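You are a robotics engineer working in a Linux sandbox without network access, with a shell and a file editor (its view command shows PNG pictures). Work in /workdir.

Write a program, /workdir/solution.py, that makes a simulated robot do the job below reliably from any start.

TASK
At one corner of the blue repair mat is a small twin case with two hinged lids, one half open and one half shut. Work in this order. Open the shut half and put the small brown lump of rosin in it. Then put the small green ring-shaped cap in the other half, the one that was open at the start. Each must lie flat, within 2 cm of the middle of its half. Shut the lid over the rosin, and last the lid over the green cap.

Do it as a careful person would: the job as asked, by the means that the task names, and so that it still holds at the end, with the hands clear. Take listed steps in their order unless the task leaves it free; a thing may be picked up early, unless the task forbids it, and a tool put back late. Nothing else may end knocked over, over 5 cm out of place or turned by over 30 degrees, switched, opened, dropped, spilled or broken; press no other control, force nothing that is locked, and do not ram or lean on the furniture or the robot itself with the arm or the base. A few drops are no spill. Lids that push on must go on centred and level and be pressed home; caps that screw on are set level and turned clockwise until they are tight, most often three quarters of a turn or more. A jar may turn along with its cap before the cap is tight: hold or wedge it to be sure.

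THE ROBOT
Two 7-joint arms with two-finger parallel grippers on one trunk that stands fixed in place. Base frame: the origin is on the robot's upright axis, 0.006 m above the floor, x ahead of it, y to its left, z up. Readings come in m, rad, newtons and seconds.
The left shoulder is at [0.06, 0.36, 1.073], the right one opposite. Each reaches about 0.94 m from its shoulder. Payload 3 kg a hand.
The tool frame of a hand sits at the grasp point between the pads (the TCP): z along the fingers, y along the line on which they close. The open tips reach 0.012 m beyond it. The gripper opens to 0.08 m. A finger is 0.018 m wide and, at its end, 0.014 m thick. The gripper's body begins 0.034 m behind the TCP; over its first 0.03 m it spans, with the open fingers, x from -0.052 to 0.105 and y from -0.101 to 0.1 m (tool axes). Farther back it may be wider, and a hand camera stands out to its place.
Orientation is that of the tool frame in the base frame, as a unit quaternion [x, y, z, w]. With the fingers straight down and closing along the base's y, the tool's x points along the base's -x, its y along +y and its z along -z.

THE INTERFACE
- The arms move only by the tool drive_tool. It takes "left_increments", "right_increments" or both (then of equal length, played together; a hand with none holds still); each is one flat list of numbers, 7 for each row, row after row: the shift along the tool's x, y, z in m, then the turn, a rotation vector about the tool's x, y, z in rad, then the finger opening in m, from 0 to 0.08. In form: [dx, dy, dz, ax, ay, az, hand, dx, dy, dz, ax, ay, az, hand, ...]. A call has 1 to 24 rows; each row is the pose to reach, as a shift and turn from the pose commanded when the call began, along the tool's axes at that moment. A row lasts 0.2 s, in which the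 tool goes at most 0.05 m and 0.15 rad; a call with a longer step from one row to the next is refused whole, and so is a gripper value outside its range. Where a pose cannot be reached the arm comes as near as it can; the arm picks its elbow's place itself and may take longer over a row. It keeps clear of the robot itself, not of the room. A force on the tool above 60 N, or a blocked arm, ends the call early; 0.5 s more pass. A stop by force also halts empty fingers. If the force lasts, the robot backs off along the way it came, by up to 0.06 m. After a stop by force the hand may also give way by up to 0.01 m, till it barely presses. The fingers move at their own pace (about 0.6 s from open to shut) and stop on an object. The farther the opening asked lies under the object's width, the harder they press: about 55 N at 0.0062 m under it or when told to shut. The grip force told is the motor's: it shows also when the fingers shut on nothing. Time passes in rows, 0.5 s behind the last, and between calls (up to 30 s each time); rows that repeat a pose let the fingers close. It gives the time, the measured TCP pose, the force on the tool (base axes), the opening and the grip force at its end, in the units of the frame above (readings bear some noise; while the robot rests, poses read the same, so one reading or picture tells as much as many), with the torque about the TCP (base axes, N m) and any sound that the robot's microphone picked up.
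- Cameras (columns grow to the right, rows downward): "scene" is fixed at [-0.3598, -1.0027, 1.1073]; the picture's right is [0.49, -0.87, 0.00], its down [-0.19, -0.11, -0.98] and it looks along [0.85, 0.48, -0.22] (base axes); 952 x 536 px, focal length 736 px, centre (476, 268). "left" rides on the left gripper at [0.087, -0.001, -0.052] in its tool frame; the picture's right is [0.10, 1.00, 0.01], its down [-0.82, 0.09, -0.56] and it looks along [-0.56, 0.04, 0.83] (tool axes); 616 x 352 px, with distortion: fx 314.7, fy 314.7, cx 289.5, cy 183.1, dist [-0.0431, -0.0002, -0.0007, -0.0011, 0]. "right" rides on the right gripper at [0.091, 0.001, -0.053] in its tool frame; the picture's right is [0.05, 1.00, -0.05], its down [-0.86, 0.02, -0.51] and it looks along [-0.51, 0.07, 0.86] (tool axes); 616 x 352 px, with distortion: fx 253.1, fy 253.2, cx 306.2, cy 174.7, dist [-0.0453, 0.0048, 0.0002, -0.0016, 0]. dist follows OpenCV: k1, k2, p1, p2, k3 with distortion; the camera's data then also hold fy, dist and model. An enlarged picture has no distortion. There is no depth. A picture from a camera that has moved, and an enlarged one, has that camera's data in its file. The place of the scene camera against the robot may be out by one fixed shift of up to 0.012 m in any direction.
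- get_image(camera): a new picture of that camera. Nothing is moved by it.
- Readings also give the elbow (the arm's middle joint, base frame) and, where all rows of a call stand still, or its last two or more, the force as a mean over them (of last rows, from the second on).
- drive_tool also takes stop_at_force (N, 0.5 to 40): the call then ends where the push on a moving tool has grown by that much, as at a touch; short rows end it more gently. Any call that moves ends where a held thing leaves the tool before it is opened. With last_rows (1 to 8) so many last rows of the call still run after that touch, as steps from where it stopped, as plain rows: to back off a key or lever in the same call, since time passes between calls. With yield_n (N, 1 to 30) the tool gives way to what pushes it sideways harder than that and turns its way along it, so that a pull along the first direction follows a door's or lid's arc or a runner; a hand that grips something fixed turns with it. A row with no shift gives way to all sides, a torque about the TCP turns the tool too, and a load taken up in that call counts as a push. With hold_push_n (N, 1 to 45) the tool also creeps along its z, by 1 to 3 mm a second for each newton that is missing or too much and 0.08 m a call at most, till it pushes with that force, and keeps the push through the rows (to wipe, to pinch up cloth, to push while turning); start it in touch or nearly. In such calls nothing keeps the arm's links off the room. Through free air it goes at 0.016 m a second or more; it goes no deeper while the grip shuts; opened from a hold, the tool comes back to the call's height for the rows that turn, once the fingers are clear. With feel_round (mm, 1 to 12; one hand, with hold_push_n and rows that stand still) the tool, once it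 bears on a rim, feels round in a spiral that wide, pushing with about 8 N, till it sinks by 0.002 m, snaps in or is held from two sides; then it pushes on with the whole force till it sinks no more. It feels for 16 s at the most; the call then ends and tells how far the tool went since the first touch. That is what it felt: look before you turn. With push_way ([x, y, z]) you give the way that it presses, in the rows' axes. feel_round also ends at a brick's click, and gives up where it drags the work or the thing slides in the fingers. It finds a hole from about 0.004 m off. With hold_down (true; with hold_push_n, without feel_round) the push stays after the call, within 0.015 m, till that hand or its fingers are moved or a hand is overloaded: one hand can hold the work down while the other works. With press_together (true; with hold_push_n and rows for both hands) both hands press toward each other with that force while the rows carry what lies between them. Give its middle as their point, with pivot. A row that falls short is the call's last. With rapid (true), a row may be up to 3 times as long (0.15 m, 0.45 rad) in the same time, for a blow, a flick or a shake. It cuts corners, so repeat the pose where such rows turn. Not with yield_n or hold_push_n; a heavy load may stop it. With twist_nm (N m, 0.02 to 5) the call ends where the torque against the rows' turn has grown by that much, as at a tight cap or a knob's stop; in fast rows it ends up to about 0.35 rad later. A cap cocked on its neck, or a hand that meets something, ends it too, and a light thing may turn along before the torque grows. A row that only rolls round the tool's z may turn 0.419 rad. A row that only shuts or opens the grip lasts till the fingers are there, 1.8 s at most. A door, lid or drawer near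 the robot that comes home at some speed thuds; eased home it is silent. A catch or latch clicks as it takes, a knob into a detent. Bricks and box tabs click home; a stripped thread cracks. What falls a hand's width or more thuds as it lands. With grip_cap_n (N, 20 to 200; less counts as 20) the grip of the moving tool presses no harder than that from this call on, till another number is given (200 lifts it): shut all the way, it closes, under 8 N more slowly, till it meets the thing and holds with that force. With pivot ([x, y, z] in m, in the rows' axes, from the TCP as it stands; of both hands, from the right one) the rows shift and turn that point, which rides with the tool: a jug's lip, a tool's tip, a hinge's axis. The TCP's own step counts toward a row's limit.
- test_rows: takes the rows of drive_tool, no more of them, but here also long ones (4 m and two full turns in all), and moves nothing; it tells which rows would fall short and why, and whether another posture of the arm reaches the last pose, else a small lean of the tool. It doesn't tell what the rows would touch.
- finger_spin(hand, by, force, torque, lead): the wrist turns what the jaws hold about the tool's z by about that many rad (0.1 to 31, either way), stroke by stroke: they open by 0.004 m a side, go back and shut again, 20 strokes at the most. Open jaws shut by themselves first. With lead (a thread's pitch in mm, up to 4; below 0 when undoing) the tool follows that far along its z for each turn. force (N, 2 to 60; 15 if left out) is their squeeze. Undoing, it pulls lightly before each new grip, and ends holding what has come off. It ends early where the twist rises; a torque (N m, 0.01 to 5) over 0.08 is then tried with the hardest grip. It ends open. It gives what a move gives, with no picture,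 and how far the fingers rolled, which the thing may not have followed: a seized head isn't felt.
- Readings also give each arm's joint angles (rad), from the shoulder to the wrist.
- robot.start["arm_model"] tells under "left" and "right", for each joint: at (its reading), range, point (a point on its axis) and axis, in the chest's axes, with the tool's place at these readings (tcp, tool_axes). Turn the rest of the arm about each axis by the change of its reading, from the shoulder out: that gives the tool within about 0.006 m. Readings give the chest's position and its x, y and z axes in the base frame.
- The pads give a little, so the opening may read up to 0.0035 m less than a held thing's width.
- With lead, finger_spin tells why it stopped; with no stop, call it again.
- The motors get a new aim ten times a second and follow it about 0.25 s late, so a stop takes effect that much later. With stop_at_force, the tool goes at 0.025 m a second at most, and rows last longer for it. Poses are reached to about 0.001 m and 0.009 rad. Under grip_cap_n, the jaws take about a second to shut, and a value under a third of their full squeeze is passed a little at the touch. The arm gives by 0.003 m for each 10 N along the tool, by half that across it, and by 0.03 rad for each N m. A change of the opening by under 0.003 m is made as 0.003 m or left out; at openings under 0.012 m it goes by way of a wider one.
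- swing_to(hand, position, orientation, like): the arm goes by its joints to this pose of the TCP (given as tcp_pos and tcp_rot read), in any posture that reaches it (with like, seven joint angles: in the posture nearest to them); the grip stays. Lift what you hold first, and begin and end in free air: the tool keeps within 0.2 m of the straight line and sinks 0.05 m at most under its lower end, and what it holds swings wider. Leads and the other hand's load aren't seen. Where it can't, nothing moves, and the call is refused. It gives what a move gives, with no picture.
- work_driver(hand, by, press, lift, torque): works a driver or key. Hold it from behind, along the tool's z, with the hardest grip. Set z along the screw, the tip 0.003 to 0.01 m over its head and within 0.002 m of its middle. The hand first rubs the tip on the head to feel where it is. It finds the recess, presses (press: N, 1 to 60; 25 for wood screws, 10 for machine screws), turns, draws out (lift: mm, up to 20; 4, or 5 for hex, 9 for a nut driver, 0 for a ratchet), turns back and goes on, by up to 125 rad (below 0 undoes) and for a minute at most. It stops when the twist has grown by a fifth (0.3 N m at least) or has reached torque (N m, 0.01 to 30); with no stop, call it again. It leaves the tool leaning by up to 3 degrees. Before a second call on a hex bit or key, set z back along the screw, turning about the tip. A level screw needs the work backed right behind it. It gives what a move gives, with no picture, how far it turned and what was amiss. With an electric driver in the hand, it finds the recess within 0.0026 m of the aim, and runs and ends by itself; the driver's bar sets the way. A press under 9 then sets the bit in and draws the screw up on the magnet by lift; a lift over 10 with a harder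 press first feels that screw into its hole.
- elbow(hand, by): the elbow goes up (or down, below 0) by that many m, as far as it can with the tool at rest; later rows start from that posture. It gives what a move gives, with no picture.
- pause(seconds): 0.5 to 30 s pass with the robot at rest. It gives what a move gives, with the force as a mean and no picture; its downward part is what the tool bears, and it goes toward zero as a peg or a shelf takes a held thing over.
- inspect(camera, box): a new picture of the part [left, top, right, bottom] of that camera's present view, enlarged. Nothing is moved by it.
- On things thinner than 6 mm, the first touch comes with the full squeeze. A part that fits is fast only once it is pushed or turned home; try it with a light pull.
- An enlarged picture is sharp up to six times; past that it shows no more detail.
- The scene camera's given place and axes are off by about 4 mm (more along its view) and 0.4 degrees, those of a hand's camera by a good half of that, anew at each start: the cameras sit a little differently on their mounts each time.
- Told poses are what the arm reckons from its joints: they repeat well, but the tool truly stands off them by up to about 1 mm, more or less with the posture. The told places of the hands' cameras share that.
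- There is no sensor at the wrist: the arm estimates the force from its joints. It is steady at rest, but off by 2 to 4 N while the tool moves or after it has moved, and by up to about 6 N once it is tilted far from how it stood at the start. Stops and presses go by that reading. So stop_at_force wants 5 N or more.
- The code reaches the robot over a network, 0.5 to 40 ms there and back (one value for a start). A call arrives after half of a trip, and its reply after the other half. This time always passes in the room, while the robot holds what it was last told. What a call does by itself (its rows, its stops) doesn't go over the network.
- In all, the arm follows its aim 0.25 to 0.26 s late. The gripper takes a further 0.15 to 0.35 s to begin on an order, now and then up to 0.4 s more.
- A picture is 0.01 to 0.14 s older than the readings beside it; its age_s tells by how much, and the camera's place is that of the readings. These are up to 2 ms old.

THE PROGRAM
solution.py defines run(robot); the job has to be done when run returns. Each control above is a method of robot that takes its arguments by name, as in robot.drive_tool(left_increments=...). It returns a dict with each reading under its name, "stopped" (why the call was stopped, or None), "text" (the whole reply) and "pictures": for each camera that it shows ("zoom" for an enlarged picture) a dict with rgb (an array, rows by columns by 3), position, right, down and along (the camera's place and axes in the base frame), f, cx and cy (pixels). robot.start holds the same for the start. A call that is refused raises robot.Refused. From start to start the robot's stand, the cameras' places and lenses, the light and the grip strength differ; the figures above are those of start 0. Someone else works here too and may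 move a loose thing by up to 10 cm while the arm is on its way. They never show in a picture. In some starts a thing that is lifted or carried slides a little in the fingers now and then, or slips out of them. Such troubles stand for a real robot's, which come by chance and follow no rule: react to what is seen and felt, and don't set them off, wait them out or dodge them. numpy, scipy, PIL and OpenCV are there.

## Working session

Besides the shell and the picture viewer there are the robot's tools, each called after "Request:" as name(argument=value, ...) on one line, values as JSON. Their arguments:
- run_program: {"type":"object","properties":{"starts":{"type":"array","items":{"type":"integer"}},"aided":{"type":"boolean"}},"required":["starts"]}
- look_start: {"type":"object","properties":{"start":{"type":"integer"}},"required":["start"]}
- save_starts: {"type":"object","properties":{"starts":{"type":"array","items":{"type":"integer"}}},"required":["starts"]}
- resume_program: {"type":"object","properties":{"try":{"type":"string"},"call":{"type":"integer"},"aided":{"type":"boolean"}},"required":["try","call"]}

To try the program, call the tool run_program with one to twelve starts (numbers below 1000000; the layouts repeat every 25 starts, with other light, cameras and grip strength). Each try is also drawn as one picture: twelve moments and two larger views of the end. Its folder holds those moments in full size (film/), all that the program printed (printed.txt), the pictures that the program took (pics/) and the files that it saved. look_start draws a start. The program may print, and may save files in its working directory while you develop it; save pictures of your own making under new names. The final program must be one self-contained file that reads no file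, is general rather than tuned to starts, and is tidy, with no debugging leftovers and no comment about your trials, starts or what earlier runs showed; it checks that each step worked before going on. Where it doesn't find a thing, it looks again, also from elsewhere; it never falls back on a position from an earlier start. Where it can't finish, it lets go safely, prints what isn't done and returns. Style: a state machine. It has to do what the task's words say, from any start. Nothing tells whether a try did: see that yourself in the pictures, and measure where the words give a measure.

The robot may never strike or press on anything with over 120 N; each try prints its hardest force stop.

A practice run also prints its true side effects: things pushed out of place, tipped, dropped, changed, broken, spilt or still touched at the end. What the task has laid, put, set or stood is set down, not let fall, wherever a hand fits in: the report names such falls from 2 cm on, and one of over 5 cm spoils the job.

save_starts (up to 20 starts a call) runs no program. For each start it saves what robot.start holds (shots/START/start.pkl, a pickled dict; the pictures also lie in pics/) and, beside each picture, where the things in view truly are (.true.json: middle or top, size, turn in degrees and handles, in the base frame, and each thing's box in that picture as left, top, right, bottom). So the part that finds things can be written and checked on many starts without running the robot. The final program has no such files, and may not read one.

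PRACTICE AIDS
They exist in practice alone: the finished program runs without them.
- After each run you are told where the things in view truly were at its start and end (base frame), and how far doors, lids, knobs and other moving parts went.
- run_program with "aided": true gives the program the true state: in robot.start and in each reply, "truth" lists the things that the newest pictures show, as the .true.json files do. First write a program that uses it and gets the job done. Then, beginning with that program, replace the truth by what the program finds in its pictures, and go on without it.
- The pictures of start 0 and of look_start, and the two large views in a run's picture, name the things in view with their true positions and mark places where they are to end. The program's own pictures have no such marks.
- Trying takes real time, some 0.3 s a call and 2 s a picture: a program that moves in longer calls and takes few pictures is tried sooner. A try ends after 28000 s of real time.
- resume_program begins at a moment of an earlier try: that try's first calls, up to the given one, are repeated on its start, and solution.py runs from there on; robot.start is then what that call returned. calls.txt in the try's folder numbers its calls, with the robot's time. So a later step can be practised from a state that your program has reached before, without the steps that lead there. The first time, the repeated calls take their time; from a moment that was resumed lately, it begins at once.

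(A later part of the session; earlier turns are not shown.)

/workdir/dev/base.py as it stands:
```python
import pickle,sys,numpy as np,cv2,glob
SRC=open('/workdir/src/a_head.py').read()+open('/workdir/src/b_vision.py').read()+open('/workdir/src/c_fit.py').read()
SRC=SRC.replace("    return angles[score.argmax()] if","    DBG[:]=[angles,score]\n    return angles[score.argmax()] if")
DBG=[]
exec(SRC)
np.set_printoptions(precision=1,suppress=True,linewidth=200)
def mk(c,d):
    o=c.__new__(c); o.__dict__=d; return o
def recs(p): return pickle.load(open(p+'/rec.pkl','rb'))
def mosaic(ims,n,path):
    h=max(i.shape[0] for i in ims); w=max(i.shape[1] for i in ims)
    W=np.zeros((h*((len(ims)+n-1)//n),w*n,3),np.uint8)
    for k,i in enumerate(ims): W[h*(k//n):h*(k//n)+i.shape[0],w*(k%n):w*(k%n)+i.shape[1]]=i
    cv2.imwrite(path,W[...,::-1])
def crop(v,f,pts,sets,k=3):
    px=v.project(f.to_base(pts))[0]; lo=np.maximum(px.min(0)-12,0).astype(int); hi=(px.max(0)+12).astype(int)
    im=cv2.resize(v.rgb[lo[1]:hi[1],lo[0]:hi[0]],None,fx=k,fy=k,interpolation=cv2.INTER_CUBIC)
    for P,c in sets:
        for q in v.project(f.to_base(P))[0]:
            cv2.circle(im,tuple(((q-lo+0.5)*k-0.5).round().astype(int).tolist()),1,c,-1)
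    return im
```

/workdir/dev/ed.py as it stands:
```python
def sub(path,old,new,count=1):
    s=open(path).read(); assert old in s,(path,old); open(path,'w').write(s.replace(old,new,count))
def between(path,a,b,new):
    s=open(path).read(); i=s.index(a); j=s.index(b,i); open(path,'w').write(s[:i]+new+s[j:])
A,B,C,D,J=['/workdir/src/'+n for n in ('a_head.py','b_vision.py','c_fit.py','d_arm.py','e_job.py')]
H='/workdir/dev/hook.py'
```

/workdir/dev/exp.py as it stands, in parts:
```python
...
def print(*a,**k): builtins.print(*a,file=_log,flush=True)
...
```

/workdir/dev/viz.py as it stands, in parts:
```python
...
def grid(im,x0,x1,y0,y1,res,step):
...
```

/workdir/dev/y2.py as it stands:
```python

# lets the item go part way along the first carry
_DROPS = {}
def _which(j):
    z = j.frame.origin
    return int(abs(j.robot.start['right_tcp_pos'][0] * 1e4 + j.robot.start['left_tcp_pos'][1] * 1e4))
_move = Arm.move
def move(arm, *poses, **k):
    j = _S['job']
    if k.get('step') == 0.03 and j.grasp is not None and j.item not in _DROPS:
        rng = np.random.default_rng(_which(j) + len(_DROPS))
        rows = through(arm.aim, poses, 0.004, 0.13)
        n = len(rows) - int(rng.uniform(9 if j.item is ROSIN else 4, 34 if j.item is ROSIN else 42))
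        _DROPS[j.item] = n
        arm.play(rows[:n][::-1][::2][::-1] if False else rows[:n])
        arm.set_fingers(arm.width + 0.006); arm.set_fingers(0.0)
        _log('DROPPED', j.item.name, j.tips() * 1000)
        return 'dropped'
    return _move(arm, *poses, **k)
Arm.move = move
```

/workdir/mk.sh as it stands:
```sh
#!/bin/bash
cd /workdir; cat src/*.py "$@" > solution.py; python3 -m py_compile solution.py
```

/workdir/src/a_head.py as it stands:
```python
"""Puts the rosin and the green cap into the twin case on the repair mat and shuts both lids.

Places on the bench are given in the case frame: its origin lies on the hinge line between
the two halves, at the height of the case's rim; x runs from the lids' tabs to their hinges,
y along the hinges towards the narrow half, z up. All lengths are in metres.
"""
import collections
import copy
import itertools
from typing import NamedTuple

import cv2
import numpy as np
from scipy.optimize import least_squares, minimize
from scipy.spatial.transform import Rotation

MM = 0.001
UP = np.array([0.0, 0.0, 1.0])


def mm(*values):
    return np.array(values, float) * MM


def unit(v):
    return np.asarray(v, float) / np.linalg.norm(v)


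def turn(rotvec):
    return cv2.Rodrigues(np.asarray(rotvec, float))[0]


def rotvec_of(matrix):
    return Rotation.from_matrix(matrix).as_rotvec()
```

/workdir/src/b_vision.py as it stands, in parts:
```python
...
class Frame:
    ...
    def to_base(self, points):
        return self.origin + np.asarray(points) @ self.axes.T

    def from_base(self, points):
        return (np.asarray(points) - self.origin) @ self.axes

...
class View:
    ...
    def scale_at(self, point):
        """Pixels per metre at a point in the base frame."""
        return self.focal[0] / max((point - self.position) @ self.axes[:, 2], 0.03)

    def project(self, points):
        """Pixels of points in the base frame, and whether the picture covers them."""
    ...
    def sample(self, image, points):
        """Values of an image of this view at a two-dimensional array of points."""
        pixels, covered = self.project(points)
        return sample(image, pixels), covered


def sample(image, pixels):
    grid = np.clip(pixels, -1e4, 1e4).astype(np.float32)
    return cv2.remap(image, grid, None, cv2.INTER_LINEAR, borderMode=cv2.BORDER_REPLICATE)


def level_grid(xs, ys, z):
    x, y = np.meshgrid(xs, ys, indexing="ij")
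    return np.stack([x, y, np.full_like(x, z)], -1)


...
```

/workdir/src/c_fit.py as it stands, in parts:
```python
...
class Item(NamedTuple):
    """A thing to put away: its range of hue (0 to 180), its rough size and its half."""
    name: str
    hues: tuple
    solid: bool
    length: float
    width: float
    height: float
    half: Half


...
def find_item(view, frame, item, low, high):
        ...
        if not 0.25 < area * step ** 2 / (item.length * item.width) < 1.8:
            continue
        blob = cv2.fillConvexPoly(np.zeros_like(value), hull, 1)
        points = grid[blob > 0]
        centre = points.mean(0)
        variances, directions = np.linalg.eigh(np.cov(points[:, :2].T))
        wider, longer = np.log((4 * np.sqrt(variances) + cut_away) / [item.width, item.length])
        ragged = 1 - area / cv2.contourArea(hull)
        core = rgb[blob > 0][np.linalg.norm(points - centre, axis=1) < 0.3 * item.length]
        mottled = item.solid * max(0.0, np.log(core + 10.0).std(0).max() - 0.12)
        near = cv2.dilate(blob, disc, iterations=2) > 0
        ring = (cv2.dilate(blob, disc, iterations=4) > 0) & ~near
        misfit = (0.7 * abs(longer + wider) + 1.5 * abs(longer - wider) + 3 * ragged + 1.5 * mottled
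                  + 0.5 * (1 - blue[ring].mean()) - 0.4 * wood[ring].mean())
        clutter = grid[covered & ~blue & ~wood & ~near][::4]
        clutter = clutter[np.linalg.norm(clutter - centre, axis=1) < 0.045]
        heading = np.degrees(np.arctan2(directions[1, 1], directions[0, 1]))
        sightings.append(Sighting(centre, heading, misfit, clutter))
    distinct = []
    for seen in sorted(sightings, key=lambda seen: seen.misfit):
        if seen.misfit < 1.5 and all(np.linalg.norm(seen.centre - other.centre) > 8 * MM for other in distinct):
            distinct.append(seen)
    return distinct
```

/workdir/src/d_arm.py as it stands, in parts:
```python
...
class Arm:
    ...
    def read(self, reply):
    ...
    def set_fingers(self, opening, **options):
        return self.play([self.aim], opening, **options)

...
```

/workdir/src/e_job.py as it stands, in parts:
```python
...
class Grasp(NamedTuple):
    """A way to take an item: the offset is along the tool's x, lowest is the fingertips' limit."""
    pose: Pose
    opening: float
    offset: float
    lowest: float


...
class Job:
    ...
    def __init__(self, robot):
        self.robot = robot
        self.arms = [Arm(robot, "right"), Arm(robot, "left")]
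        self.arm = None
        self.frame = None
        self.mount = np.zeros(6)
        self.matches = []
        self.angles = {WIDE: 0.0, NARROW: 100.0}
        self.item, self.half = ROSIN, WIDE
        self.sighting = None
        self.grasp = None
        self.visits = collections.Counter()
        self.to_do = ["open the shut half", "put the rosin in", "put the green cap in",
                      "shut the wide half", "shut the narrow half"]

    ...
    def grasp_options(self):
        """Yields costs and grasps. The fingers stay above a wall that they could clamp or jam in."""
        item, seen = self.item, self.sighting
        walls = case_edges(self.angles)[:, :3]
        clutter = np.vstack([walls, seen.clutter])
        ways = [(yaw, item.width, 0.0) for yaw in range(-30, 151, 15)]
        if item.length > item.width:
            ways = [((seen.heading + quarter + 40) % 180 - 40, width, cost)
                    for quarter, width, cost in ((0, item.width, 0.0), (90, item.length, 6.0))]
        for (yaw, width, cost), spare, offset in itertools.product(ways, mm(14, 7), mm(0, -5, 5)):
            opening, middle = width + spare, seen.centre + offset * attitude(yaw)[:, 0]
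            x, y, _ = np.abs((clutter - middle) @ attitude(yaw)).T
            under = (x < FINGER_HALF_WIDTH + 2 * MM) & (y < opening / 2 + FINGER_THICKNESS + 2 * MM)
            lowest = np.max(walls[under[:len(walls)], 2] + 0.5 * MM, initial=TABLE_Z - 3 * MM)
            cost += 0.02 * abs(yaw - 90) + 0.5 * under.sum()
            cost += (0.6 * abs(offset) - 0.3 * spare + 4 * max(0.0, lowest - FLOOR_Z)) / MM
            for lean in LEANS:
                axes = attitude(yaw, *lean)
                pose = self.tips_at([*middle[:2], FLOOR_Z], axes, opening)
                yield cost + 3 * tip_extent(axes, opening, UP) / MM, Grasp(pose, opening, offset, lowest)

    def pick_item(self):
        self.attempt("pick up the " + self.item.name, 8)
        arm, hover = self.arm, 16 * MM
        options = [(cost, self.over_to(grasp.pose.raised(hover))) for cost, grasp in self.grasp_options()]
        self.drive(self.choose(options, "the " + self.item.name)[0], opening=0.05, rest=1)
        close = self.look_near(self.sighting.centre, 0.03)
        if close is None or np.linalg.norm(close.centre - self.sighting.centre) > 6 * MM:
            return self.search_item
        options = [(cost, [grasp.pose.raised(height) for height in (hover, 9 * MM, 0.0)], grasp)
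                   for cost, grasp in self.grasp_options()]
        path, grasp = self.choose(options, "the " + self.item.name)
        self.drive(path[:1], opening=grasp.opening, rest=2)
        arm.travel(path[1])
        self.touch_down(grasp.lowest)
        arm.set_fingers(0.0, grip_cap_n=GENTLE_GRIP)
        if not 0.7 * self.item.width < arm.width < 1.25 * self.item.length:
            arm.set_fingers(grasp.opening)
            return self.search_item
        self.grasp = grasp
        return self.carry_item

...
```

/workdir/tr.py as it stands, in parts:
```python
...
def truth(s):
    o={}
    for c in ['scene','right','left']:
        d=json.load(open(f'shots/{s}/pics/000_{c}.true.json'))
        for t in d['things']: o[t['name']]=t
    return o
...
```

Request:
run_program(starts=[30,52,57,58], aided=true)

```text
start 30: the program ran to its end; ended at 222 s after 169 calls; force stops 0; side effects: none; picture: runs/031_start30/film.png
truly, at the start (base frame, m): right screw box lid middle [0.82, -0.237, 0.783], turned to -0.0 degrees (shut 0.0, open 110.0); rosin lump middle [0.698, -0.193, 0.779], turned -133.0 degrees; silicone repair mat middle [0.639, -0.249, 0.778], turned -132.0 degrees; green tube cap middle [0.643, -0.151, 0.777], turned -122.0 degrees; left screw box lid middle [0.879, -0.218, 0.804], turned to 110.0 degrees (shut 0.0, open 110.0); alcohol bottle cap middle [0.784, -0.046, 0.952], turned -43.0 degrees; yellow-capped screwdriver middle [0.429, -0.33, 0.78], turned 159.0 degrees; green screwdriver middle [0.461, -0.371, 0.78], turned 162.0 degrees; bamboo toothbrush middle [0.465, -0.36, 0.783], turned -15.0 degrees; nozzle cap middle [0.66, -0.502, 0.889], turned 179.0 degrees; long paper cutting middle [0.433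, -0.446, 0.774], its own corners [[0.43, -0.407, 0.772], [0.416, -0.481, 0.776], [0.427, -0.479, 0.775], [0.448, -0.422, 0.773]], 100% lying open; plastic pry sheet middle [0.388, -0.441, 0.776], its own corners [[0.39, -0.408, 0.776], [0.356, -0.441, 0.776], [0.405, -0.482, 0.776], [0.43, -0.443, 0.776]], 100% lying open; curved paper cutting middle [0.346, -0.401, 0.775], its own corners [[0.333, -0.39, 0.775], [0.328, -0.393, 0.775], [0.357, -0.419, 0.775], [0.365, -0.406, 0.775]], 100% lying open; old phone battery middle [0.513, -0.272, 0.781], turned -136.0 degrees; mouse wheel middle [0.347, -0.506, 0.794], turned to -0.0 degrees (shut 0.0, open 360.0); laptop's Fn key middle [0.612, -0.548, 0.846], slid to -0.0 (shut 0.0, open 0.002)
truly, at the end (base frame, m): right screw box lid middle [0.841, -0.256, 0.805], turned to 106.7 degrees (shut 0.0, open 110.0); rosin lump middle [0.817, -0.234, 0.779], turned 134.0 degrees; silicone repair mat middle [0.638, -0.249, 0.778], turned -132.0 degrees; green tube cap middle [0.801, -0.177, 0.78], turned -94.0 degrees; left screw box lid middle [0.878, -0.217, 0.804], turned to 110.0 degrees (shut 0.0, open 110.0); alcohol bottle cap middle [0.784, -0.046, 0.952], turned -43.0 degrees; spare logic board middle [0.78, -0.216, 0.777], turned -130.0 degrees; phone back cover middle [0.723, -0.122, 0.779], turned -132.0 degrees; camera module middle [0.792, -0.195, 0.777], turned 57.0 degrees; SIM tray middle [0.723, -0.101, 0.778], turned -144.0 degrees; alcohol bottle middle [0.784, -0.046, 0.862], turned -43.0 degrees; spare charging board middle [0.815, -0.173, 0.777], turned -155.0 degrees; opened phone middle [0.52, -0.264, 0.781], turned -136.0 degrees; board cover plate middle [0.825, -0.15, 0.779], turned -139.0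 degrees; old phone battery middle [0.512, -0.271, 0.781], turned -136.0 degrees; toothpick middle [0.63, -0.427, 0.776], turned -47.0 degrees
truly, parts that move: right screw box lid turns from 0 (shut) to 110 (open) degrees: -0 at the start, -0 to 106.7 on the way, 106.7 at the end; left screw box lid turns from 0 (shut) to 110 (open) degrees: 110 at the start, 110 to 110 on the way, 110 at the end; mouse wheel turns from 0 (shut) to 360 (open) degrees: -0 at the start, -0 to -0 on the way, -0 at the end; laptop's Fn key slides from 0 (shut) to 2 (open) mm: -0 at the start, -0 to -0 on the way, -0 at the end; laptop's Ctrl key slides from 0 (shut) to 2 (open) mm: -0 at the start, -0 to -0 on the way, -0 at the end; left desk drawer slides from 0 (shut) to 310 (open) mm: 0 at the start, 0 to 0 on the way, 0 at the end
Stopped: could not find the green cap
Not done: put the green cap in; shut the wide half; shut the narrow half

start 52: the program ran to its end; ended at 203 s after 147 calls; force stops 0; side effects: rosin lump tipped; picture: runs/031_start52/film.png
truly, at the start (base frame, m): right screw box lid middle [0.798, -0.33, 0.783], turned to -0.0 degrees (shut 0.0, open 110.0); rosin lump middle [0.677, -0.284, 0.779], turned -134.0 degrees; silicone repair mat middle [0.617, -0.34, 0.779], turned -133.0 degrees; green tube cap middle [0.616, -0.238, 0.778], turned -145.0 degrees; left screw box lid middle [0.856, -0.311, 0.805], turned to 106.0 degrees (shut 0.0, open 110.0); alcohol bottle cap middle [0.767, -0.14, 0.952], turned -40.0 degrees; alcohol bottle middle [0.767, -0.14, 0.863], turned -40.0 degrees; nozzle cap middle [0.635, -0.593, 0.89], turned 178.0 degrees; SIM tray middle [0.704, -0.194, 0.778], turned -145.0 degrees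; laptop's Ctrl key middle [0.599, -0.623, 0.846], slid to -0.0 (shut 0.0, open 0.002); bamboo toothbrush middle [0.441, -0.448, 0.783], turned -16.0 degrees; green screwdriver middle [0.437, -0.459, 0.78], turned 162.0 degrees; laptop's Fn key middle [0.585, -0.638, 0.846], slid to -0.0 (shut 0.0, open 0.002); yellow-capped screwdriver middle [0.405, -0.418, 0.781], turned 158.0 degrees; phone back cover middle [0.704, -0.214, 0.78], turned -133.0 degrees; laptop's Shift key middle [0.604, -0.646, 0.854], slid to -0.0 (shut 0.0, open 0.002)
truly, at the end (base frame, m): right screw box lid middle [0.819, -0.349, 0.805], turned to 108.8 degrees (shut 0.0, open 110.0); rosin lump middle [0.794, -0.326, 0.779], turned -130.0 degrees; silicone repair mat middle [0.615, -0.339, 0.779], turned -132.0 degrees; green tube cap middle [0.764, -0.248, 0.782], turned -141.0 degrees; left screw box lid middle [0.854, -0.309, 0.805], turned to 106.0 degrees (shut 0.0, open 110.0); alcohol bottle cap middle [0.767, -0.14, 0.952], turned -40.0 degrees; spare logic board middle [0.757, -0.308, 0.777], turned -131.0 degrees; phone back cover middle [0.701, -0.213, 0.78], turned -133.0 degrees; camera module middle [0.769, -0.287, 0.778], turned 56.0 degrees; SIM tray middle [0.702, -0.192, 0.778], turned -145.0 degrees; alcohol bottle middle [0.767, -0.14, 0.863], turned -40.0 degrees; spare charging board middle [0.793, -0.266, 0.778], turned -155.0 degrees; board cover plate middle [0.803, -0.242, 0.78], turned -139.0 degrees; opened phone middle [0.497, -0.352, 0.781], turned -137.0 degrees; old phone battery middle [0.489, -0.36, 0.781], turned -137.0 degrees; antenna board middle [0.59, -0.519, 0.778], turned -41.0 degrees
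truly, parts that move: right screw box lid turns from 0 (shut) to 110 (open) degrees: -0 at the start, -0 to 108.8 on the way, 108.8 at the end; left screw box lid turns from 0 (shut) to 110 (open) degrees: 106 at the start, 106 to 106 on the way, 106 at the end; laptop's Ctrl key slides from 0 (shut) to 2 (open) mm: -0 at the start, -0 to -0 on the way, -0 at the end; laptop's Fn key slides from 0 (shut) to 2 (open) mm: -0 at the start, -0 to -0 on the way, -0 at the end; laptop's Shift key slides from 0 (shut) to 2 (open) mm: -0 at the start, -0 to -0 on the way, -0 at the end; laptop's Home key slides from 0 (shut) to 2 (open) mm: -0 at the start, -0 to -0 on the way, -0 at the end; left desk drawer slides from 0 (shut) to 310 (open) mm: 0 at the start, 0 to 0 on the way, 0 at the end
Stopped: could not find the green cap
Not done: put the green cap in; shut the wide half; shut the narrow half

start 57: the program ran to its end; ended at 238 s after 153 calls; force stops 0; side effects: green ring tipped; picture: runs/031_start57/film.png
truly, at the start (base frame, m): right screw box lid middle [0.855, -0.278, 0.782], turned to -0.0 degrees (shut 0.0, open 110.0); rosin lump middle [0.734, -0.232, 0.778], turned -134.0 degrees; silicone repair mat middle [0.674, -0.288, 0.778], turned -133.0 degrees; green tube cap middle [0.676, -0.186, 0.777], turned 39.0 degrees; left screw box lid middle [0.914, -0.26, 0.804], turned to 110.0 degrees (shut 0.0, open 110.0); yellow-capped screwdriver middle [0.462, -0.365, 0.78], turned 158.0 degrees; bamboo toothbrush middle [0.498, -0.395, 0.783], turned -16.0 degrees; green screwdriver middle [0.494, -0.406, 0.779], turned 161.0 degrees; curved paper cutting middle [0.379, -0.434, 0.775], its own corners [[0.365, -0.424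, 0.775], [0.361, -0.426, 0.775], [0.389, -0.452, 0.775], [0.397, -0.44, 0.775]], 100% lying open; old phone battery middle [0.548, -0.308, 0.781], turned -137.0 degrees; plastic pry sheet middle [0.42, -0.475, 0.775], its own corners [[0.422, -0.442, 0.775], [0.387, -0.474, 0.775], [0.436, -0.516, 0.775], [0.461, -0.477, 0.775]], 100% lying open; long paper cutting middle [0.465, -0.481, 0.774], its own corners [[0.462, -0.442, 0.772], [0.447, -0.516, 0.775], [0.458, -0.514, 0.775], [0.48, -0.457, 0.772]], 100% lying open; opened phone middle [0.556, -0.3, 0.781], turned -137.0 degrees; mouse wheel middle [0.377, -0.539, 0.794], turned to -0.0 degrees (shut 0.0, open 360.0); computer mouse middle [0.358, -0.523, 0.791], turned -130.0 degrees; nozzle cap middle [0.691, -0.541, 0.889], turned 178.0 degrees
truly, at the end (base frame, m): right screw box lid middle [0.853, -0.276, 0.782], turned to 0.0 degrees (shut 0.0, open 110.0); rosin lump middle [0.852, -0.274, 0.778], turned 135.0 degrees; silicone repair mat middle [0.672, -0.286, 0.778], turned -132.0 degrees; green tube cap middle [0.888, -0.234, 0.777], turned 80.0 degrees; left screw box lid middle [0.89, -0.236, 0.782], turned to -0.0 degrees (shut 0.0, open 110.0); spare logic board middle [0.814, -0.255, 0.777], turned -131.0 degrees; camera module middle [0.826, -0.235, 0.777], turned 56.0 degrees; phone back cover middle [0.759, -0.16, 0.779], turned -133.0 degrees; SIM tray middle [0.759, -0.14, 0.777], turned -145.0 degrees; spare charging board middle [0.85, -0.213, 0.777], turned -156.0 degrees; alcohol bottle middle [0.826, -0.089, 0.862], turned -39.0 degrees; board cover plate middle [0.861, -0.189, 0.779], turned -140.0 degrees; opened phone middle [0.554, -0.3, 0.781], turned -137.0 degrees; old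 phone battery middle [0.546, -0.308, 0.781], turned -137.0 degrees; toothpick middle [0.662, -0.464, 0.776], turned -48.0 degrees; antenna board middle [0.648, -0.466, 0.778], turned -41.0 degrees
truly, parts that move: right screw box lid turns from 0 (shut) to 110 (open) degrees: -0 at the start, -0 to 106.2 on the way, 0 at the end; left screw box lid turns from 0 (shut) to 110 (open) degrees: 110 at the start, -0 to 110 on the way, -0 at the end; mouse wheel turns from 0 (shut) to 360 (open) degrees: -0 at the start, -0 to -0 on the way, -0 at the end; left desk drawer slides from 0 (shut) to 310 (open) mm: -0 at the start, -0 to -0 on the way, -0 at the end
Done.

start 58: the program ran to its end; ended at 146 s after 110 calls; force stops 0; side effects: rosin lump tipped; picture: runs/031_start58/film.png
truly, at the start (base frame, m): right screw box lid middle [0.846, 0.396, 0.798], turned to -0.0 degrees (shut 0.0, open 110.0); rosin lump middle [0.725, 0.35, 0.793], turned -93.0 degrees; silicone repair mat middle [0.717, 0.269, 0.793], turned -91.0 degrees; green tube cap middle [0.651, 0.342, 0.792], turned 90.0 degrees; left screw box lid middle [0.879, 0.449, 0.819], turned to 110.0 degrees (shut 0.0, open 110.0); curved paper cutting middle [0.592, -0.036, 0.79], its own corners [[0.575, -0.037, 0.79], [0.573, -0.041, 0.79], [0.611, -0.042, 0.79], [0.61, -0.028, 0.79]], 100% lying open; yellow-capped screwdriver middle [0.609, 0.071, 0.795], turned -161.0 degrees; plastic pry sheet middle [0.649, -0.039, 0.791], its own corners [[0.63, -0.013, 0.791], [0.625, -0.06, 0.791], [0.689, -0.06, 0.791], [0.683, -0.014, 0.791]], 100% lying open; bamboo toothbrush middle [0.655, 0.072, 0.798], turned 26.0 degrees; green screwdriver middle [0.66, 0.062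, 0.795], turned -157.0 degrees; mouse wheel middle [0.66, -0.115, 0.809], turned to -0.0 degrees (shut 0.0, open 360.0); computer mouse middle [0.635, -0.116, 0.806], turned -89.0 degrees; long paper cutting middle [0.687, -0.014, 0.789], its own corners [[0.659, 0.013, 0.787], [0.697, -0.052, 0.791], [0.704, -0.043, 0.79], [0.683, 0.014, 0.788]], 100% lying open; pointed paper cutting middle [0.684, -0.093, 0.79], its own corners [[0.67, -0.091, 0.79], [0.669, -0.104, 0.79], [0.7, -0.09, 0.79], [0.699, -0.088, 0.79]], 100% lying open; old phone battery middle [0.635, 0.171, 0.796], turned -96.0 degrees; mouse pad middle [0.655, -0.138, 0.789], turned -93.0 degrees
truly, at the end (base frame, m): right screw box lid middle [0.875, 0.397, 0.82], turned to 105.3 degrees (shut 0.0, open 110.0); rosin lump middle [0.857, 0.359, 0.794], turned 7.0 degrees; silicone repair mat middle [0.716, 0.27, 0.793], turned -91.0 degrees; green tube cap middle [0.65, 0.343, 0.792], turned 90.0 degrees; left screw box lid middle [0.878, 0.451, 0.819], turned to 110.0 degrees (shut 0.0, open 110.0); alcohol bottle cap middle [0.691, 0.52, 0.967], turned -14.0 degrees; spare logic board middle [0.802, 0.387, 0.792], turned -90.0 degrees; phone back cover middle [0.698, 0.422, 0.794], turned -92.0 degrees; camera module middle [0.798, 0.411, 0.792], turned 97.0 degrees; SIM tray middle [0.685, 0.437, 0.793], turned -104.0 degrees; spare charging board middle [0.801, 0.442, 0.792], turned -114.0 degrees; alcohol bottle middle [0.691, 0.52, 0.877], turned -14.0 degrees; chip middle [0.729, 0.156, 0.791], turned -93.0 degrees; opened phone middle [0.636, 0.182, 0.796], turned -96.0 degrees; board cover plate middle [0.794, 0.467, 0.794], turned -99.0 degrees; old phone battery middle [0.635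, 0.171, 0.796], turned -96.0 degrees
truly, parts that move: right screw box lid turns from 0 (shut) to 110 (open) degrees: -0 at the start, -0 to 105.3 on the way, 105.3 at the end; left screw box lid turns from 0 (shut) to 110 (open) degrees: 110 at the start, 110 to 110 on the way, 110 at the end; mouse wheel turns from 0 (shut) to 360 (open) degrees: -0 at the start, -0 to -0 on the way, -0 at the end; laptop's Space key slides from 0 (shut) to 2 (open) mm: -0 at the start, -0 to -0 on the way, -0 at the end; left desk drawer slides from 0 (shut) to 310 (open) mm: 0 at the start, 0 to 0 on the way, 0 at the end
Stopped: could not find the rosin
Not done: put the rosin in; put the green cap in; shut the wide half; shut the narrow half
```

```bash
cd /workdir && for s in 30 52 57 58; do echo == $s; ./lg 031_start$s DROPPED | grep "item \|DROP" | grep -v STATE | awk '/DROP/{n=0} n++<4' | cut -c1-190; done; cat > dev/w1.py <<'EOF'
exec(open('dev/base.py').read())
ims=[]
for p in sys.argv[1:]:
    R=[r for r in recs(p) if r[0]=='item' and r[6]]
    k=0
    for r in R[::-1]:
        v=mk(View,r[1]); f=mk(Frame,r[2]); c=f.from_base(r[6]['centre'])
        if not v.project(np.array(r[6]['centre']))[1]: continue
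        if k<2 and v.scale_at(np.array(r[6]['centre']))<3000: continue
        g=level_grid(c[0]+np.arange(-30,30,.25)*MM,c[1]+np.arange(-30,30,.25)*MM,c[2])
        ims.append(v.sample(v.rgb,f.to_base(g))[0][::-1,::-1]); k+=1
        if k==4: break
    while k<4: ims.append(np.zeros((240,240,3),np.uint8)); k+=1
mosaic(ims,4,'m1.png')
EOF
python3 dev/w1.py runs/031_start{30,52,58}
```

```text
== 30
DROPPED rosin [-68.7 -79.1 10.9]
 item rosin [] true (([-65.1, -91.8, -6.2]), 163, 0)
 item rosin [(([-65. , -91.7]), 173, 0.37), (([-41.2, -69.1]), -178, 1.08), (([15.6, -56.3]), -144, 1.45)] true (([-65.1, -91.8, -6.2]), 163, 0)
 item rosin [(([-64.8, -90.9]), 169, 0.24)] true (([-65.1, -91.8, -6.2]), 163, 0)
DROPPED green cap [-72.2 15.9 9.9]
 item green cap [] true (([-75.9, 5.2, -2.2]), -53, 11)
 item green cap [(([-74.7, 9.6]), 60, 0.73)] true (([-75.9, 5.2, -2.2]), -53, 11)
 item green cap [(([-75.8, 8.3]), 81, 0.53)] true (([-75.9, 5.2, -2.2]), -53, 11)
== 52
DROPPED rosin [-49.7 -79.7 10.4]
 item rosin [] true (([-28.4, -77.6, -5.7]), 15, 180)
 item rosin [(([-27.7, -77.5]), 163, 1.0)] true (([-28.4, -77.6, -5.7]), 15, 180)
 item rosin [(([-27.8, -78.4]), -172, 0.48)] true (([-28.4, -77.6, -5.7]), 15, 180)
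DROPPED green cap [-94.9 10.9 11.3]
 item green cap [] true (([-101.6, 12.5, 0.3]), -99, 0)
 item green cap [(([-103.3, 15.4]), 98, 1.14)] true (([-101.6, 12.5, 0.3]), -99, 0)
 item green cap [(([-102.9, 14.9]), 100, 0.85)] true (([-101.6, 12.5, 0.3]), -99, 0)
== 57
DROPPED rosin [-84.4 -80. 10.3]
 item rosin [] true (([-85.5, -90.8, -6.4]), 168, 0)
 item rosin [(([-84.5, -89.4]), 150, 0.48), (([13.1, -52.4]), -138, 1.33)] true (([-85.5, -90.8, -6.4]), 168, 0)
 item rosin [(([-85.5, -89.7]), 169, 0.45)] true (([-85.5, -90.8, -6.4]), 168, 0)
DROPPED green cap [-42.5 23.3 11.6]
 item green cap [(([-25.9, 28.3]), 67, 0.24)] true (([-25.8, 27. , -4.4]), 122, 180)
 item rosin [(([-25.5, -25.2]), -176, 0.24)] true (([-25.6, -26.8, -3.4]), 177, 0)
== 58
DROPPED rosin [-29.6 -61.4 10.7]
 item rosin [] true (([-10.8, -65.1, -2.7]), 8, 90)
 item rosin [] true (([-10.8, -65.1, -2.7]), 8, 90)
 item rosin [(([-60.3, -233.5]), 80, 0.52), (([-109.6, -1.]), 62, 1.38), (([-246.3, -212.5]), 75, 1.41)] true (([-10.8, -65.1, -2.7]), 8, 90)
```

View /workdir/m1.png

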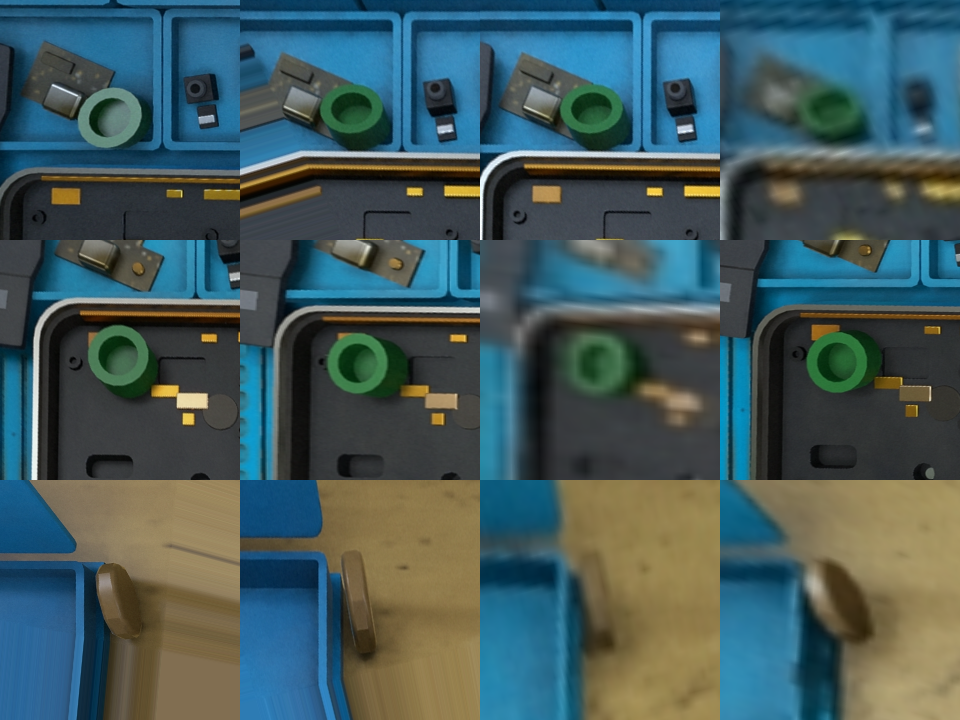

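```bash
cd /workdir && python3 - <<'EOF'
exec(open('dev/ed.py').read())
between(C,'''        core = rgb[blob > 0]''','''        clutter = grid[covered''','''        misfit = 0.7 * abs(longer + wider) + 1.5 * abs(longer - wider) + 3 * ragged
        near = cv2.dilate(blob, disc, iterations=2) > 0
        if item.has_lookalikes:
            core = rgb[blob > 0][np.linalg.norm(points - centre, axis=1) < 0.3 * item.length]
            mottled = max(0.0, np.log(core + 10.0).std(0).max() - 0.12)
            ring = (cv2.dilate(blob, disc, iterations=4) > 0) & ~near
            misfit += 1.5 * mottled + 0.5 * (1 - blue[ring].mean()) - 0.4 * wood[ring].mean()
''')
sub(C,"    solid: bool\n","    has_lookalikes: bool\n")
sub(J,"            cost += 0.02 * abs(yaw - 90) + 0.5 * under.sum()\n","""            cost += 0.02 * abs(yaw - 90) + 4 * np.sqrt(under.sum())
            cost += sum(100 * np.cos(np.radians(yaw - missed)) ** 8 for missed in self.missed_yaws)
""")
sub(J,"Grasp(pose, opening, offset, lowest)","Grasp(pose, yaw, opening, offset, lowest)")
sub(J,"    pose: Pose\n    opening: float","    pose: Pose\n    yaw: float\n    opening: float")
sub(J,"""            arm.set_fingers(grasp.opening)
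""","""            arm.set_fingers(grasp.opening)
            self.missed_yaws.append(grasp.yaw)
""")
sub(J,"        self.grasp = grasp\n","        self.grasp, self.missed_yaws = grasp, []\n")
sub(J,"        self.sighting = None\n        self.grasp = None\n","        self.sighting = None\n        self.grasp = None\n        self.missed_yaws = []\n")
import json,glob
for p in sorted(glob.glob('shots/*/'),key=lambda p:int(p.split('/')[1])):
    import sys; sys.path.insert(0,'.'); from tr import truth
    T=truth(int(p.split('/')[1]))
    print(p,[(T[k]['size'],T[k].get('tilt')) for k in ('rosin lump','green tube cap') if k in T])
EOF
./mk.sh dev/hook.py dev/y2.py
```

```text
shots/0/ [([0.016, 0.012, 0.006], 0), ([0.015, 0.015, 0.004], 0)]
shots/1/ [([0.018, 0.014, 0.006], 0), ([0.015, 0.015, 0.004], 0)]
shots/2/ [([0.017, 0.012, 0.006], 0), ([0.015, 0.015, 0.004], 0)]
shots/3/ [([0.016, 0.012, 0.006], 0), ([0.015, 0.015, 0.004], 0)]
shots/4/ [([0.018, 0.014, 0.006], 0), ([0.015, 0.015, 0.004], 0)]
shots/5/ [([0.017, 0.013, 0.006], 0), ([0.015, 0.015, 0.004], 0)]
shots/6/ [([0.016, 0.012, 0.006], 0), ([0.015, 0.015, 0.004], 0)]
shots/7/ [([0.016, 0.012, 0.006], 0), ([0.015, 0.015, 0.004], 0)]
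shots/8/ [([0.017, 0.013, 0.006], 0), ([0.015, 0.015, 0.004], 0)]
shots/9/ [([0.018, 0.013, 0.006], 0), ([0.015, 0.015, 0.004], 0)]
shots/10/ [([0.017, 0.013, 0.006], 0), ([0.015, 0.015, 0.004], 0)]
shots/11/ [([0.017, 0.012, 0.006], 0), ([0.015, 0.015, 0.004], 0)]
shots/12/ [([0.019, 0.014, 0.006], 0), ([0.015, 0.015, 0.004], 0)]
shots/13/ [([0.016, 0.012, 0.006], 0), ([0.015, 0.015, 0.004], 0)]
shots/14/ [([0.019, 0.014, 0.006], 0), ([0.015, 0.015, 0.004], 0)]
shots/25/ [([0.016, 0.012, 0.006], 0), ([0.015, 0.015, 0.004], 0)]
shots/26/ [([0.018, 0.014, 0.006], 0), ([0.015, 0.015, 0.004], 0)]
shots/31/ [([0.016, 0.012, 0.006], 0), ([0.015, 0.015, 0.004], 0)]
shots/56/ [([0.016, 0.012, 0.006], 0), ([0.015, 0.015, 0.004], 0)]
```

Request:
run_program(starts=[30,52], aided=true)

```text
start 30: the program ran to its end; ended at 142 s after 126 calls; force stops 0; side effects: rosin lump tipped; picture: runs/032_start30/film.png
truly, at the start (base frame, m): right screw box lid middle [0.82, -0.237, 0.783], turned to -0.0 degrees (shut 0.0, open 110.0); rosin lump middle [0.698, -0.193, 0.779], turned -133.0 degrees; silicone repair mat middle [0.639, -0.249, 0.778], turned -132.0 degrees; green tube cap middle [0.643, -0.151, 0.777], turned -122.0 degrees; left screw box lid middle [0.879, -0.218, 0.804], turned to 110.0 degrees (shut 0.0, open 110.0); alcohol bottle cap middle [0.784, -0.046, 0.952], turned -43.0 degrees; yellow-capped screwdriver middle [0.429, -0.33, 0.78], turned 159.0 degrees; green screwdriver middle [0.461, -0.371, 0.78], turned 162.0 degrees; bamboo toothbrush middle [0.465, -0.36, 0.783], turned -15.0 degrees; nozzle cap middle [0.66, -0.502, 0.889], turned 179.0 degrees; long paper cutting middle [0.433, -0.446, 0.774], its own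 corners [[0.43, -0.407, 0.772], [0.416, -0.481, 0.776], [0.427, -0.479, 0.775], [0.448, -0.422, 0.773]], 100% lying open; plastic pry sheet middle [0.388, -0.441, 0.776], its own corners [[0.39, -0.408, 0.776], [0.356, -0.441, 0.776], [0.405, -0.482, 0.776], [0.43, -0.443, 0.776]], 100% lying open; curved paper cutting middle [0.346, -0.401, 0.775], its own corners [[0.333, -0.39, 0.775], [0.328, -0.393, 0.775], [0.357, -0.419, 0.775], [0.365, -0.406, 0.775]], 100% lying open; old phone battery middle [0.513, -0.272, 0.781], turned -136.0 degrees; mouse wheel middle [0.347, -0.506, 0.794], turned to -0.0 degrees (shut 0.0, open 360.0); laptop's Fn key middle [0.612, -0.548, 0.846], slid to -0.0 (shut 0.0, open 0.002)
truly, at the end (base frame, m): right screw box lid middle [0.841, -0.257, 0.805], turned to 106.3 degrees (shut 0.0, open 110.0); rosin lump middle [0.756, -0.236, 0.779], turned 155.0 degrees; silicone repair mat middle [0.638, -0.249, 0.778], turned -132.0 degrees; green tube cap middle [0.642, -0.152, 0.777], turned -122.0 degrees; left screw box lid middle [0.878, -0.218, 0.804], turned to 110.0 degrees (shut 0.0, open 110.0); alcohol bottle cap middle [0.784, -0.046, 0.952], turned -43.0 degrees; spare logic board middle [0.78, -0.217, 0.777], turned -130.0 degrees; phone back cover middle [0.723, -0.123, 0.779], turned -132.0 degrees; camera module middle [0.791, -0.196, 0.777], turned 57.0 degrees; SIM tray middle [0.723, -0.102, 0.778], turned -144.0 degrees; alcohol bottle middle [0.784, -0.046, 0.862], turned -43.0 degrees; spare charging board middle [0.815, -0.174, 0.777], turned -155.0 degrees; opened phone middle [0.52, -0.264, 0.781], turned -136.0 degrees; board cover plate middle [0.825, -0.151, 0.779], turned -139.0 degrees; old phone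 battery middle [0.512, -0.272, 0.781], turned -136.0 degrees; toothpick middle [0.629, -0.427, 0.776], turned -47.0 degrees
truly, parts that move: right screw box lid turns from 0 (shut) to 110 (open) degrees: -0 at the start, -0 to 106.3 on the way, 106.3 at the end; left screw box lid turns from 0 (shut) to 110 (open) degrees: 110 at the start, 110 to 110 on the way, 110 at the end; mouse wheel turns from 0 (shut) to 360 (open) degrees: -0 at the start, -0 to -0 on the way, -0 at the end; laptop's Fn key slides from 0 (shut) to 2 (open) mm: -0 at the start, -0 to -0 on the way, -0 at the end; laptop's Ctrl key slides from 0 (shut) to 2 (open) mm: -0 at the start, -0 to -0 on the way, -0 at the end; left desk drawer slides from 0 (shut) to 310 (open) mm: 0 at the start, 0 to 0 on the way, 0 at the end
Stopped: could not find the rosin
Not done: put the rosin in; put the green cap in; shut the wide half; shut the narrow half

start 52: the program ran to its end; ended at 124 s after 105 calls; force stops 0; side effects: rosin lump tipped; picture: runs/032_start52/film.png
truly, at the start (base frame, m): right screw box lid middle [0.798, -0.33, 0.783], turned to -0.0 degrees (shut 0.0, open 110.0); rosin lump middle [0.677, -0.284, 0.779], turned -134.0 degrees; silicone repair mat middle [0.617, -0.34, 0.779], turned -133.0 degrees; green tube cap middle [0.616, -0.238, 0.778], turned -145.0 degrees; left screw box lid middle [0.856, -0.311, 0.805], turned to 106.0 degrees (shut 0.0, open 110.0); alcohol bottle cap middle [0.767, -0.14, 0.952], turned -40.0 degrees; alcohol bottle middle [0.767, -0.14, 0.863], turned -40.0 degrees; nozzle cap middle [0.635, -0.593, 0.89], turned 178.0 degrees; SIM tray middle [0.704, -0.194, 0.778], turned -145.0 degrees; laptop's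 Ctrl key middle [0.599, -0.623, 0.846], slid to -0.0 (shut 0.0, open 0.002); bamboo toothbrush middle [0.441, -0.448, 0.783], turned -16.0 degrees; green screwdriver middle [0.437, -0.459, 0.78], turned 162.0 degrees; laptop's Fn key middle [0.585, -0.638, 0.846], slid to -0.0 (shut 0.0, open 0.002); yellow-capped screwdriver middle [0.405, -0.418, 0.781], turned 158.0 degrees; phone back cover middle [0.704, -0.214, 0.78], turned -133.0 degrees; laptop's Shift key middle [0.604, -0.646, 0.854], slid to -0.0 (shut 0.0, open 0.002)
truly, at the end (base frame, m): right screw box lid middle [0.818, -0.351, 0.806], turned to 105.5 degrees (shut 0.0, open 110.0); rosin lump middle [0.74, -0.349, 0.781], turned -157.0 degrees; silicone repair mat middle [0.616, -0.34, 0.779], turned -133.0 degrees; green tube cap middle [0.615, -0.238, 0.778], turned -145.0 degrees; left screw box lid middle [0.855, -0.311, 0.805], turned to 106.0 degrees (shut 0.0, open 110.0); alcohol bottle cap middle [0.767, -0.14, 0.952], turned -40.0 degrees; spare logic board middle [0.758, -0.31, 0.777], turned -131.0 degrees; phone back cover middle [0.703, -0.215, 0.78], turned -133.0 degrees; camera module middle [0.77, -0.289, 0.778], turned 56.0 degrees; SIM tray middle [0.703, -0.194, 0.778], turned -145.0 degrees; alcohol bottle middle [0.767, -0.14, 0.863], turned -40.0 degrees; spare charging board middle [0.794, -0.268, 0.778], turned -156.0 degrees; board cover plate middle [0.805, -0.244, 0.78], turned -140.0 degrees; opened phone middle [0.498, -0.353, 0.781], turned -137.0 degrees; old phone battery middle [0.49, -0.36, 0.781], turned -137.0 degrees; antenna board middle [0.59, -0.519, 0.778], turned -41.0 degrees
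truly, parts that move: right screw box lid turns from 0 (shut) to 110 (open) degrees: -0 at the start, -0 to 105.5 on the way, 105.5 at the end; left screw box lid turns from 0 (shut) to 110 (open) degrees: 106 at the start, 106 to 106 on the way, 106 at the end; laptop's Ctrl key slides from 0 (shut) to 2 (open) mm: -0 at the start, -0 to -0 on the way, -0 at the end; laptop's Fn key slides from 0 (shut) to 2 (open) mm: -0 at the start, -0 to -0 on the way, -0 at the end; laptop's Shift key slides from 0 (shut) to 2 (open) mm: -0 at the start, -0 to -0 on the way, -0 at the end; laptop's Home key slides from 0 (shut) to 2 (open) mm: -0 at the start, -0 to -0 on the way, -0 at the end; left desk drawer slides from 0 (shut) to 310 (open) mm: 0 at the start, 0 to 0 on the way, 0 at the end
Stopped: could not find the rosin
Not done: put the rosin in; put the green cap in; shut the wide half; shut the narrow half
```

```bash
cd /workdir && for s in 30 52; do echo == $s; ./lg 032_start$s pick_item | sed 's/ q4 [0-9.]*//; s/ M \[[^]]*\]//' | grep -v "match\|half" | head -24 | cut -c1-190; done; python3 dev/w1.py runs/032_start{30,52}
```

```text
== 30
STATE pick_item t 78.0
 t80.4 n6 tips [-143.7 -74.4 10.] att [90.3 -0.2 -0.1] w50.0 g0 F [0.1 -0.1 0.3] lid 106.3 (0 -1 0) 
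 item rosin [] true (([-184.6, -134.3, -3.1]), -97, 0)
STATE search_item t 80.4
 t82.4 n7 tips [-77. -61.5 112.] att [89.9 0.2 0.2] w79.9 g0 F [0.4 -0.9 -0.4] lid 106.3 (0 -1 0) 
 item rosin [(([-184.5, -134.6]), 84, 0.52), (([-90. , -156.6]), 118, 1.32), (([-41.2, -67.9]), 179, 1.34)] true (([-184.6, -134.3, -3.1]), -97, 0)
 item rosin [(([-185.1, -134.4]), 86, 0.47)] true (([-184.6, -134.3, -3.1]), -97, 0)
 item rosin [] true (([-184.6, -134.3, -3.1]), -97, 0)
 item rosin [] true (([-184.6, -134.3, -3.1]), -97, 0)
STATE measure_item t 82.4
 t84.8 n7 tips [-191.3 -96.8 91.2] att [90.3 0. 0.1] w79.9 g0 F [0.3 0.8 0.2] lid 106.3 (0 -1 0) 
 item rosin [(([-184.2, -133.7]), 85, 0.16)] true (([-184.6, -134.3, -3.1]), -97, 0)
STATE pick_item t 84.8
 t87.0 n6 tips [-183.9 -134.3 10.6] att [84.9 -0. -0.5] w50.0 g0 F [0.5 -0.5 -0.2] lid 106.3 (0 -1 0) 
 item rosin [(([-184.8, -132.1]), 80, 0.49)] true (([-184.6, -134.3, -3.1]), -97, 0)
 t88.1 n3 tips [-184.7 -133.6 10.6] att [84.9 -0.2 -0.1] w25.9 g0 F [0.7 -0.3 -0.3] lid 106.3 (0 -1 0) 
 t88.9 n1 tips [-184.2 -133.6 3.] att [84.9 0.2 0.2] w25.9 g0 F [-0.8 -0.2 0.2] lid 106.3 (0 -1 0) 
 t91.5 n13 tips [-183.9 -134. -6.] att [84.9 0.2 0.1] w25.9 g0 F [-0.5 0.3 1.] lid 106.3 (0 -1 0) row 11: touch as
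 t92.3 n1 tips [-183.6 -133.9 -5.1] att [84.9 0.2 0.2] w25.9 g0 F [-0.5 0.6 0.1] lid 106.3 (0 -1 0) 
 t93.4 n1 tips [-183.6 -134. -4.8] att [84.4 0.2 0.1] w11.9 g22 F [-0.3 0.1 1.1] lid 106.3 (0 -1 0) 
STATE carry_item t 93.4
 t94.3 n2 tips [-184.3 -133.6 10.8] att [84.4 0.2 0.1] w11.9 g22 F [0.5 -0.2 0.1] lid 106.3 (0 -1 0) 
 t102.2 n34 tips [-69.6 -79. 10.5] att [0. -0.1 0.1] w11.9 g22 F [-1. -0.9 0.7] lid 106.3 (0 -1 0) 
 t103.1 n1 tips [-69.6 -79. 10.5] att [0. -0.1 0.1] w17.8 g0 F [-1.3 -1.1 0.4] lid 106.3 (0 -1 0) 
== 52
STATE pick_item t 66.0
 t68.5 n6 tips [-142.6 -74.5 9.9] att [92.1 -0.3 -0.1] w50.0 g0 F [-0.3 -3. 0.1] lid 105.5 (0 -1 0) 
 item rosin [(([-144.1, -74.4]), 94, 0.36)] true (([-143.6, -74.4, -2.4]), -91, 0)
 t69.7 n3 tips [-144.1 -75.5 10.1] att [92.1 0.4 -0.] w25.8 g0 F [-0.9 -1.9 -0.5] lid 105.5 (0 -1 0) 
 t70.4 n1 tips [-142.9 -74.8 3.5] att [92.3 -0.1 -0.1] w25.8 g0 F [0.3 -2.3 1.4] lid 105.5 (0 -1 0) 
 t73.3 n14 tips [-143.3 -74.5 -5.5] att [92.3 -0.1 -0.1] w25.8 g0 F [0.2 -1.1 1.4] lid 105.5 (0 -1 0) row 12: touch as
 t74.0 n1 tips [-143.1 -74.8 -4.4] att [92.3 -0.1 -0.1] w25.8 g0 F [0.4 -1.3 0.7] lid 105.5 (0 -1 0) 
 t75.3 n1 tips [-143.1 -74.8 -4.5] att [92.3 -0.3 -0.] w11.2 g18 F [0.4 -1.7 0.4] lid 105.5 (0 -1 0) 
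STATE carry_item t 75.3
 t76.2 n2 tips [-142.7 -75.2 10.4] att [92.3 -0.1 -0.1] w11.2 g19 F [1. 0.7 -1.] lid 105.5 (0 -1 0) 
 t83.2 n30 tips [-49.3 -79.8 10.5] att [-0.2 0. -0.1] w11.2 g18 F [0.7 0.8 0.6] lid 105.5 (0 -1 0) 
 t84.3 n1 tips [-49.5 -79.8 10.4] att [-0.2 0. -0.1] w17.3 g0 F [0.7 0.8 0.7] lid 105.5 (0 -1 0) 
 t85.8 n1 tips [-49.5 -79.8 10.4] att [-0.2 0. -0.1] w0.0 g20 F [0.6 0.7 0.6] lid 105.5 (0 -1 0) 
DROPPED rosin [-49.5 -79.8 10.4]
STATE check_item t 85.8
 t90.0 n18 tips [-38.9 -14.5 77.] att [100.2 -0.1 0.] w79.9 g0 F [0.7 -3.1 0.1] lid 105.5 (0 -1 0) 
 item rosin [] true (([-53.1, -78. , -0.4]), -114, 90)
STATE search_item t 90.0
 t91.8 n5 tips [-72.9 -57.2 111.2] att [89.8 -0. 0.3] w79.9 g0 F [1.8 -0.4 -1.7] lid 105.5 (0 -1 0) 
 item rosin [(([-46.3, -79.9]), 74, 1.17)] true (([-53.1, -78. , -0.4]), -114, 90)
 item rosin [(([-45.4, -80.2]), 71, 1.06)] true (([-53.1, -78. , -0.4]), -114, 90)
STATE search_item t 91.8
 t94.2 n8 tips [-172.4 -186.8 156.5] att [89.8 -0. -0.1] w79.9 g0 F [1.3 -0.1 -0.2] lid 105.5 (0 -1 0) 
 item rosin [(([6.6, -251.1]), 115, 1.0), (([-111. , -1.8]), 62, 1.12), (([-48.3, -73.7]), -168, 1.18)] true (([-53.1, -78. , -0.4]), -114, 90)
```

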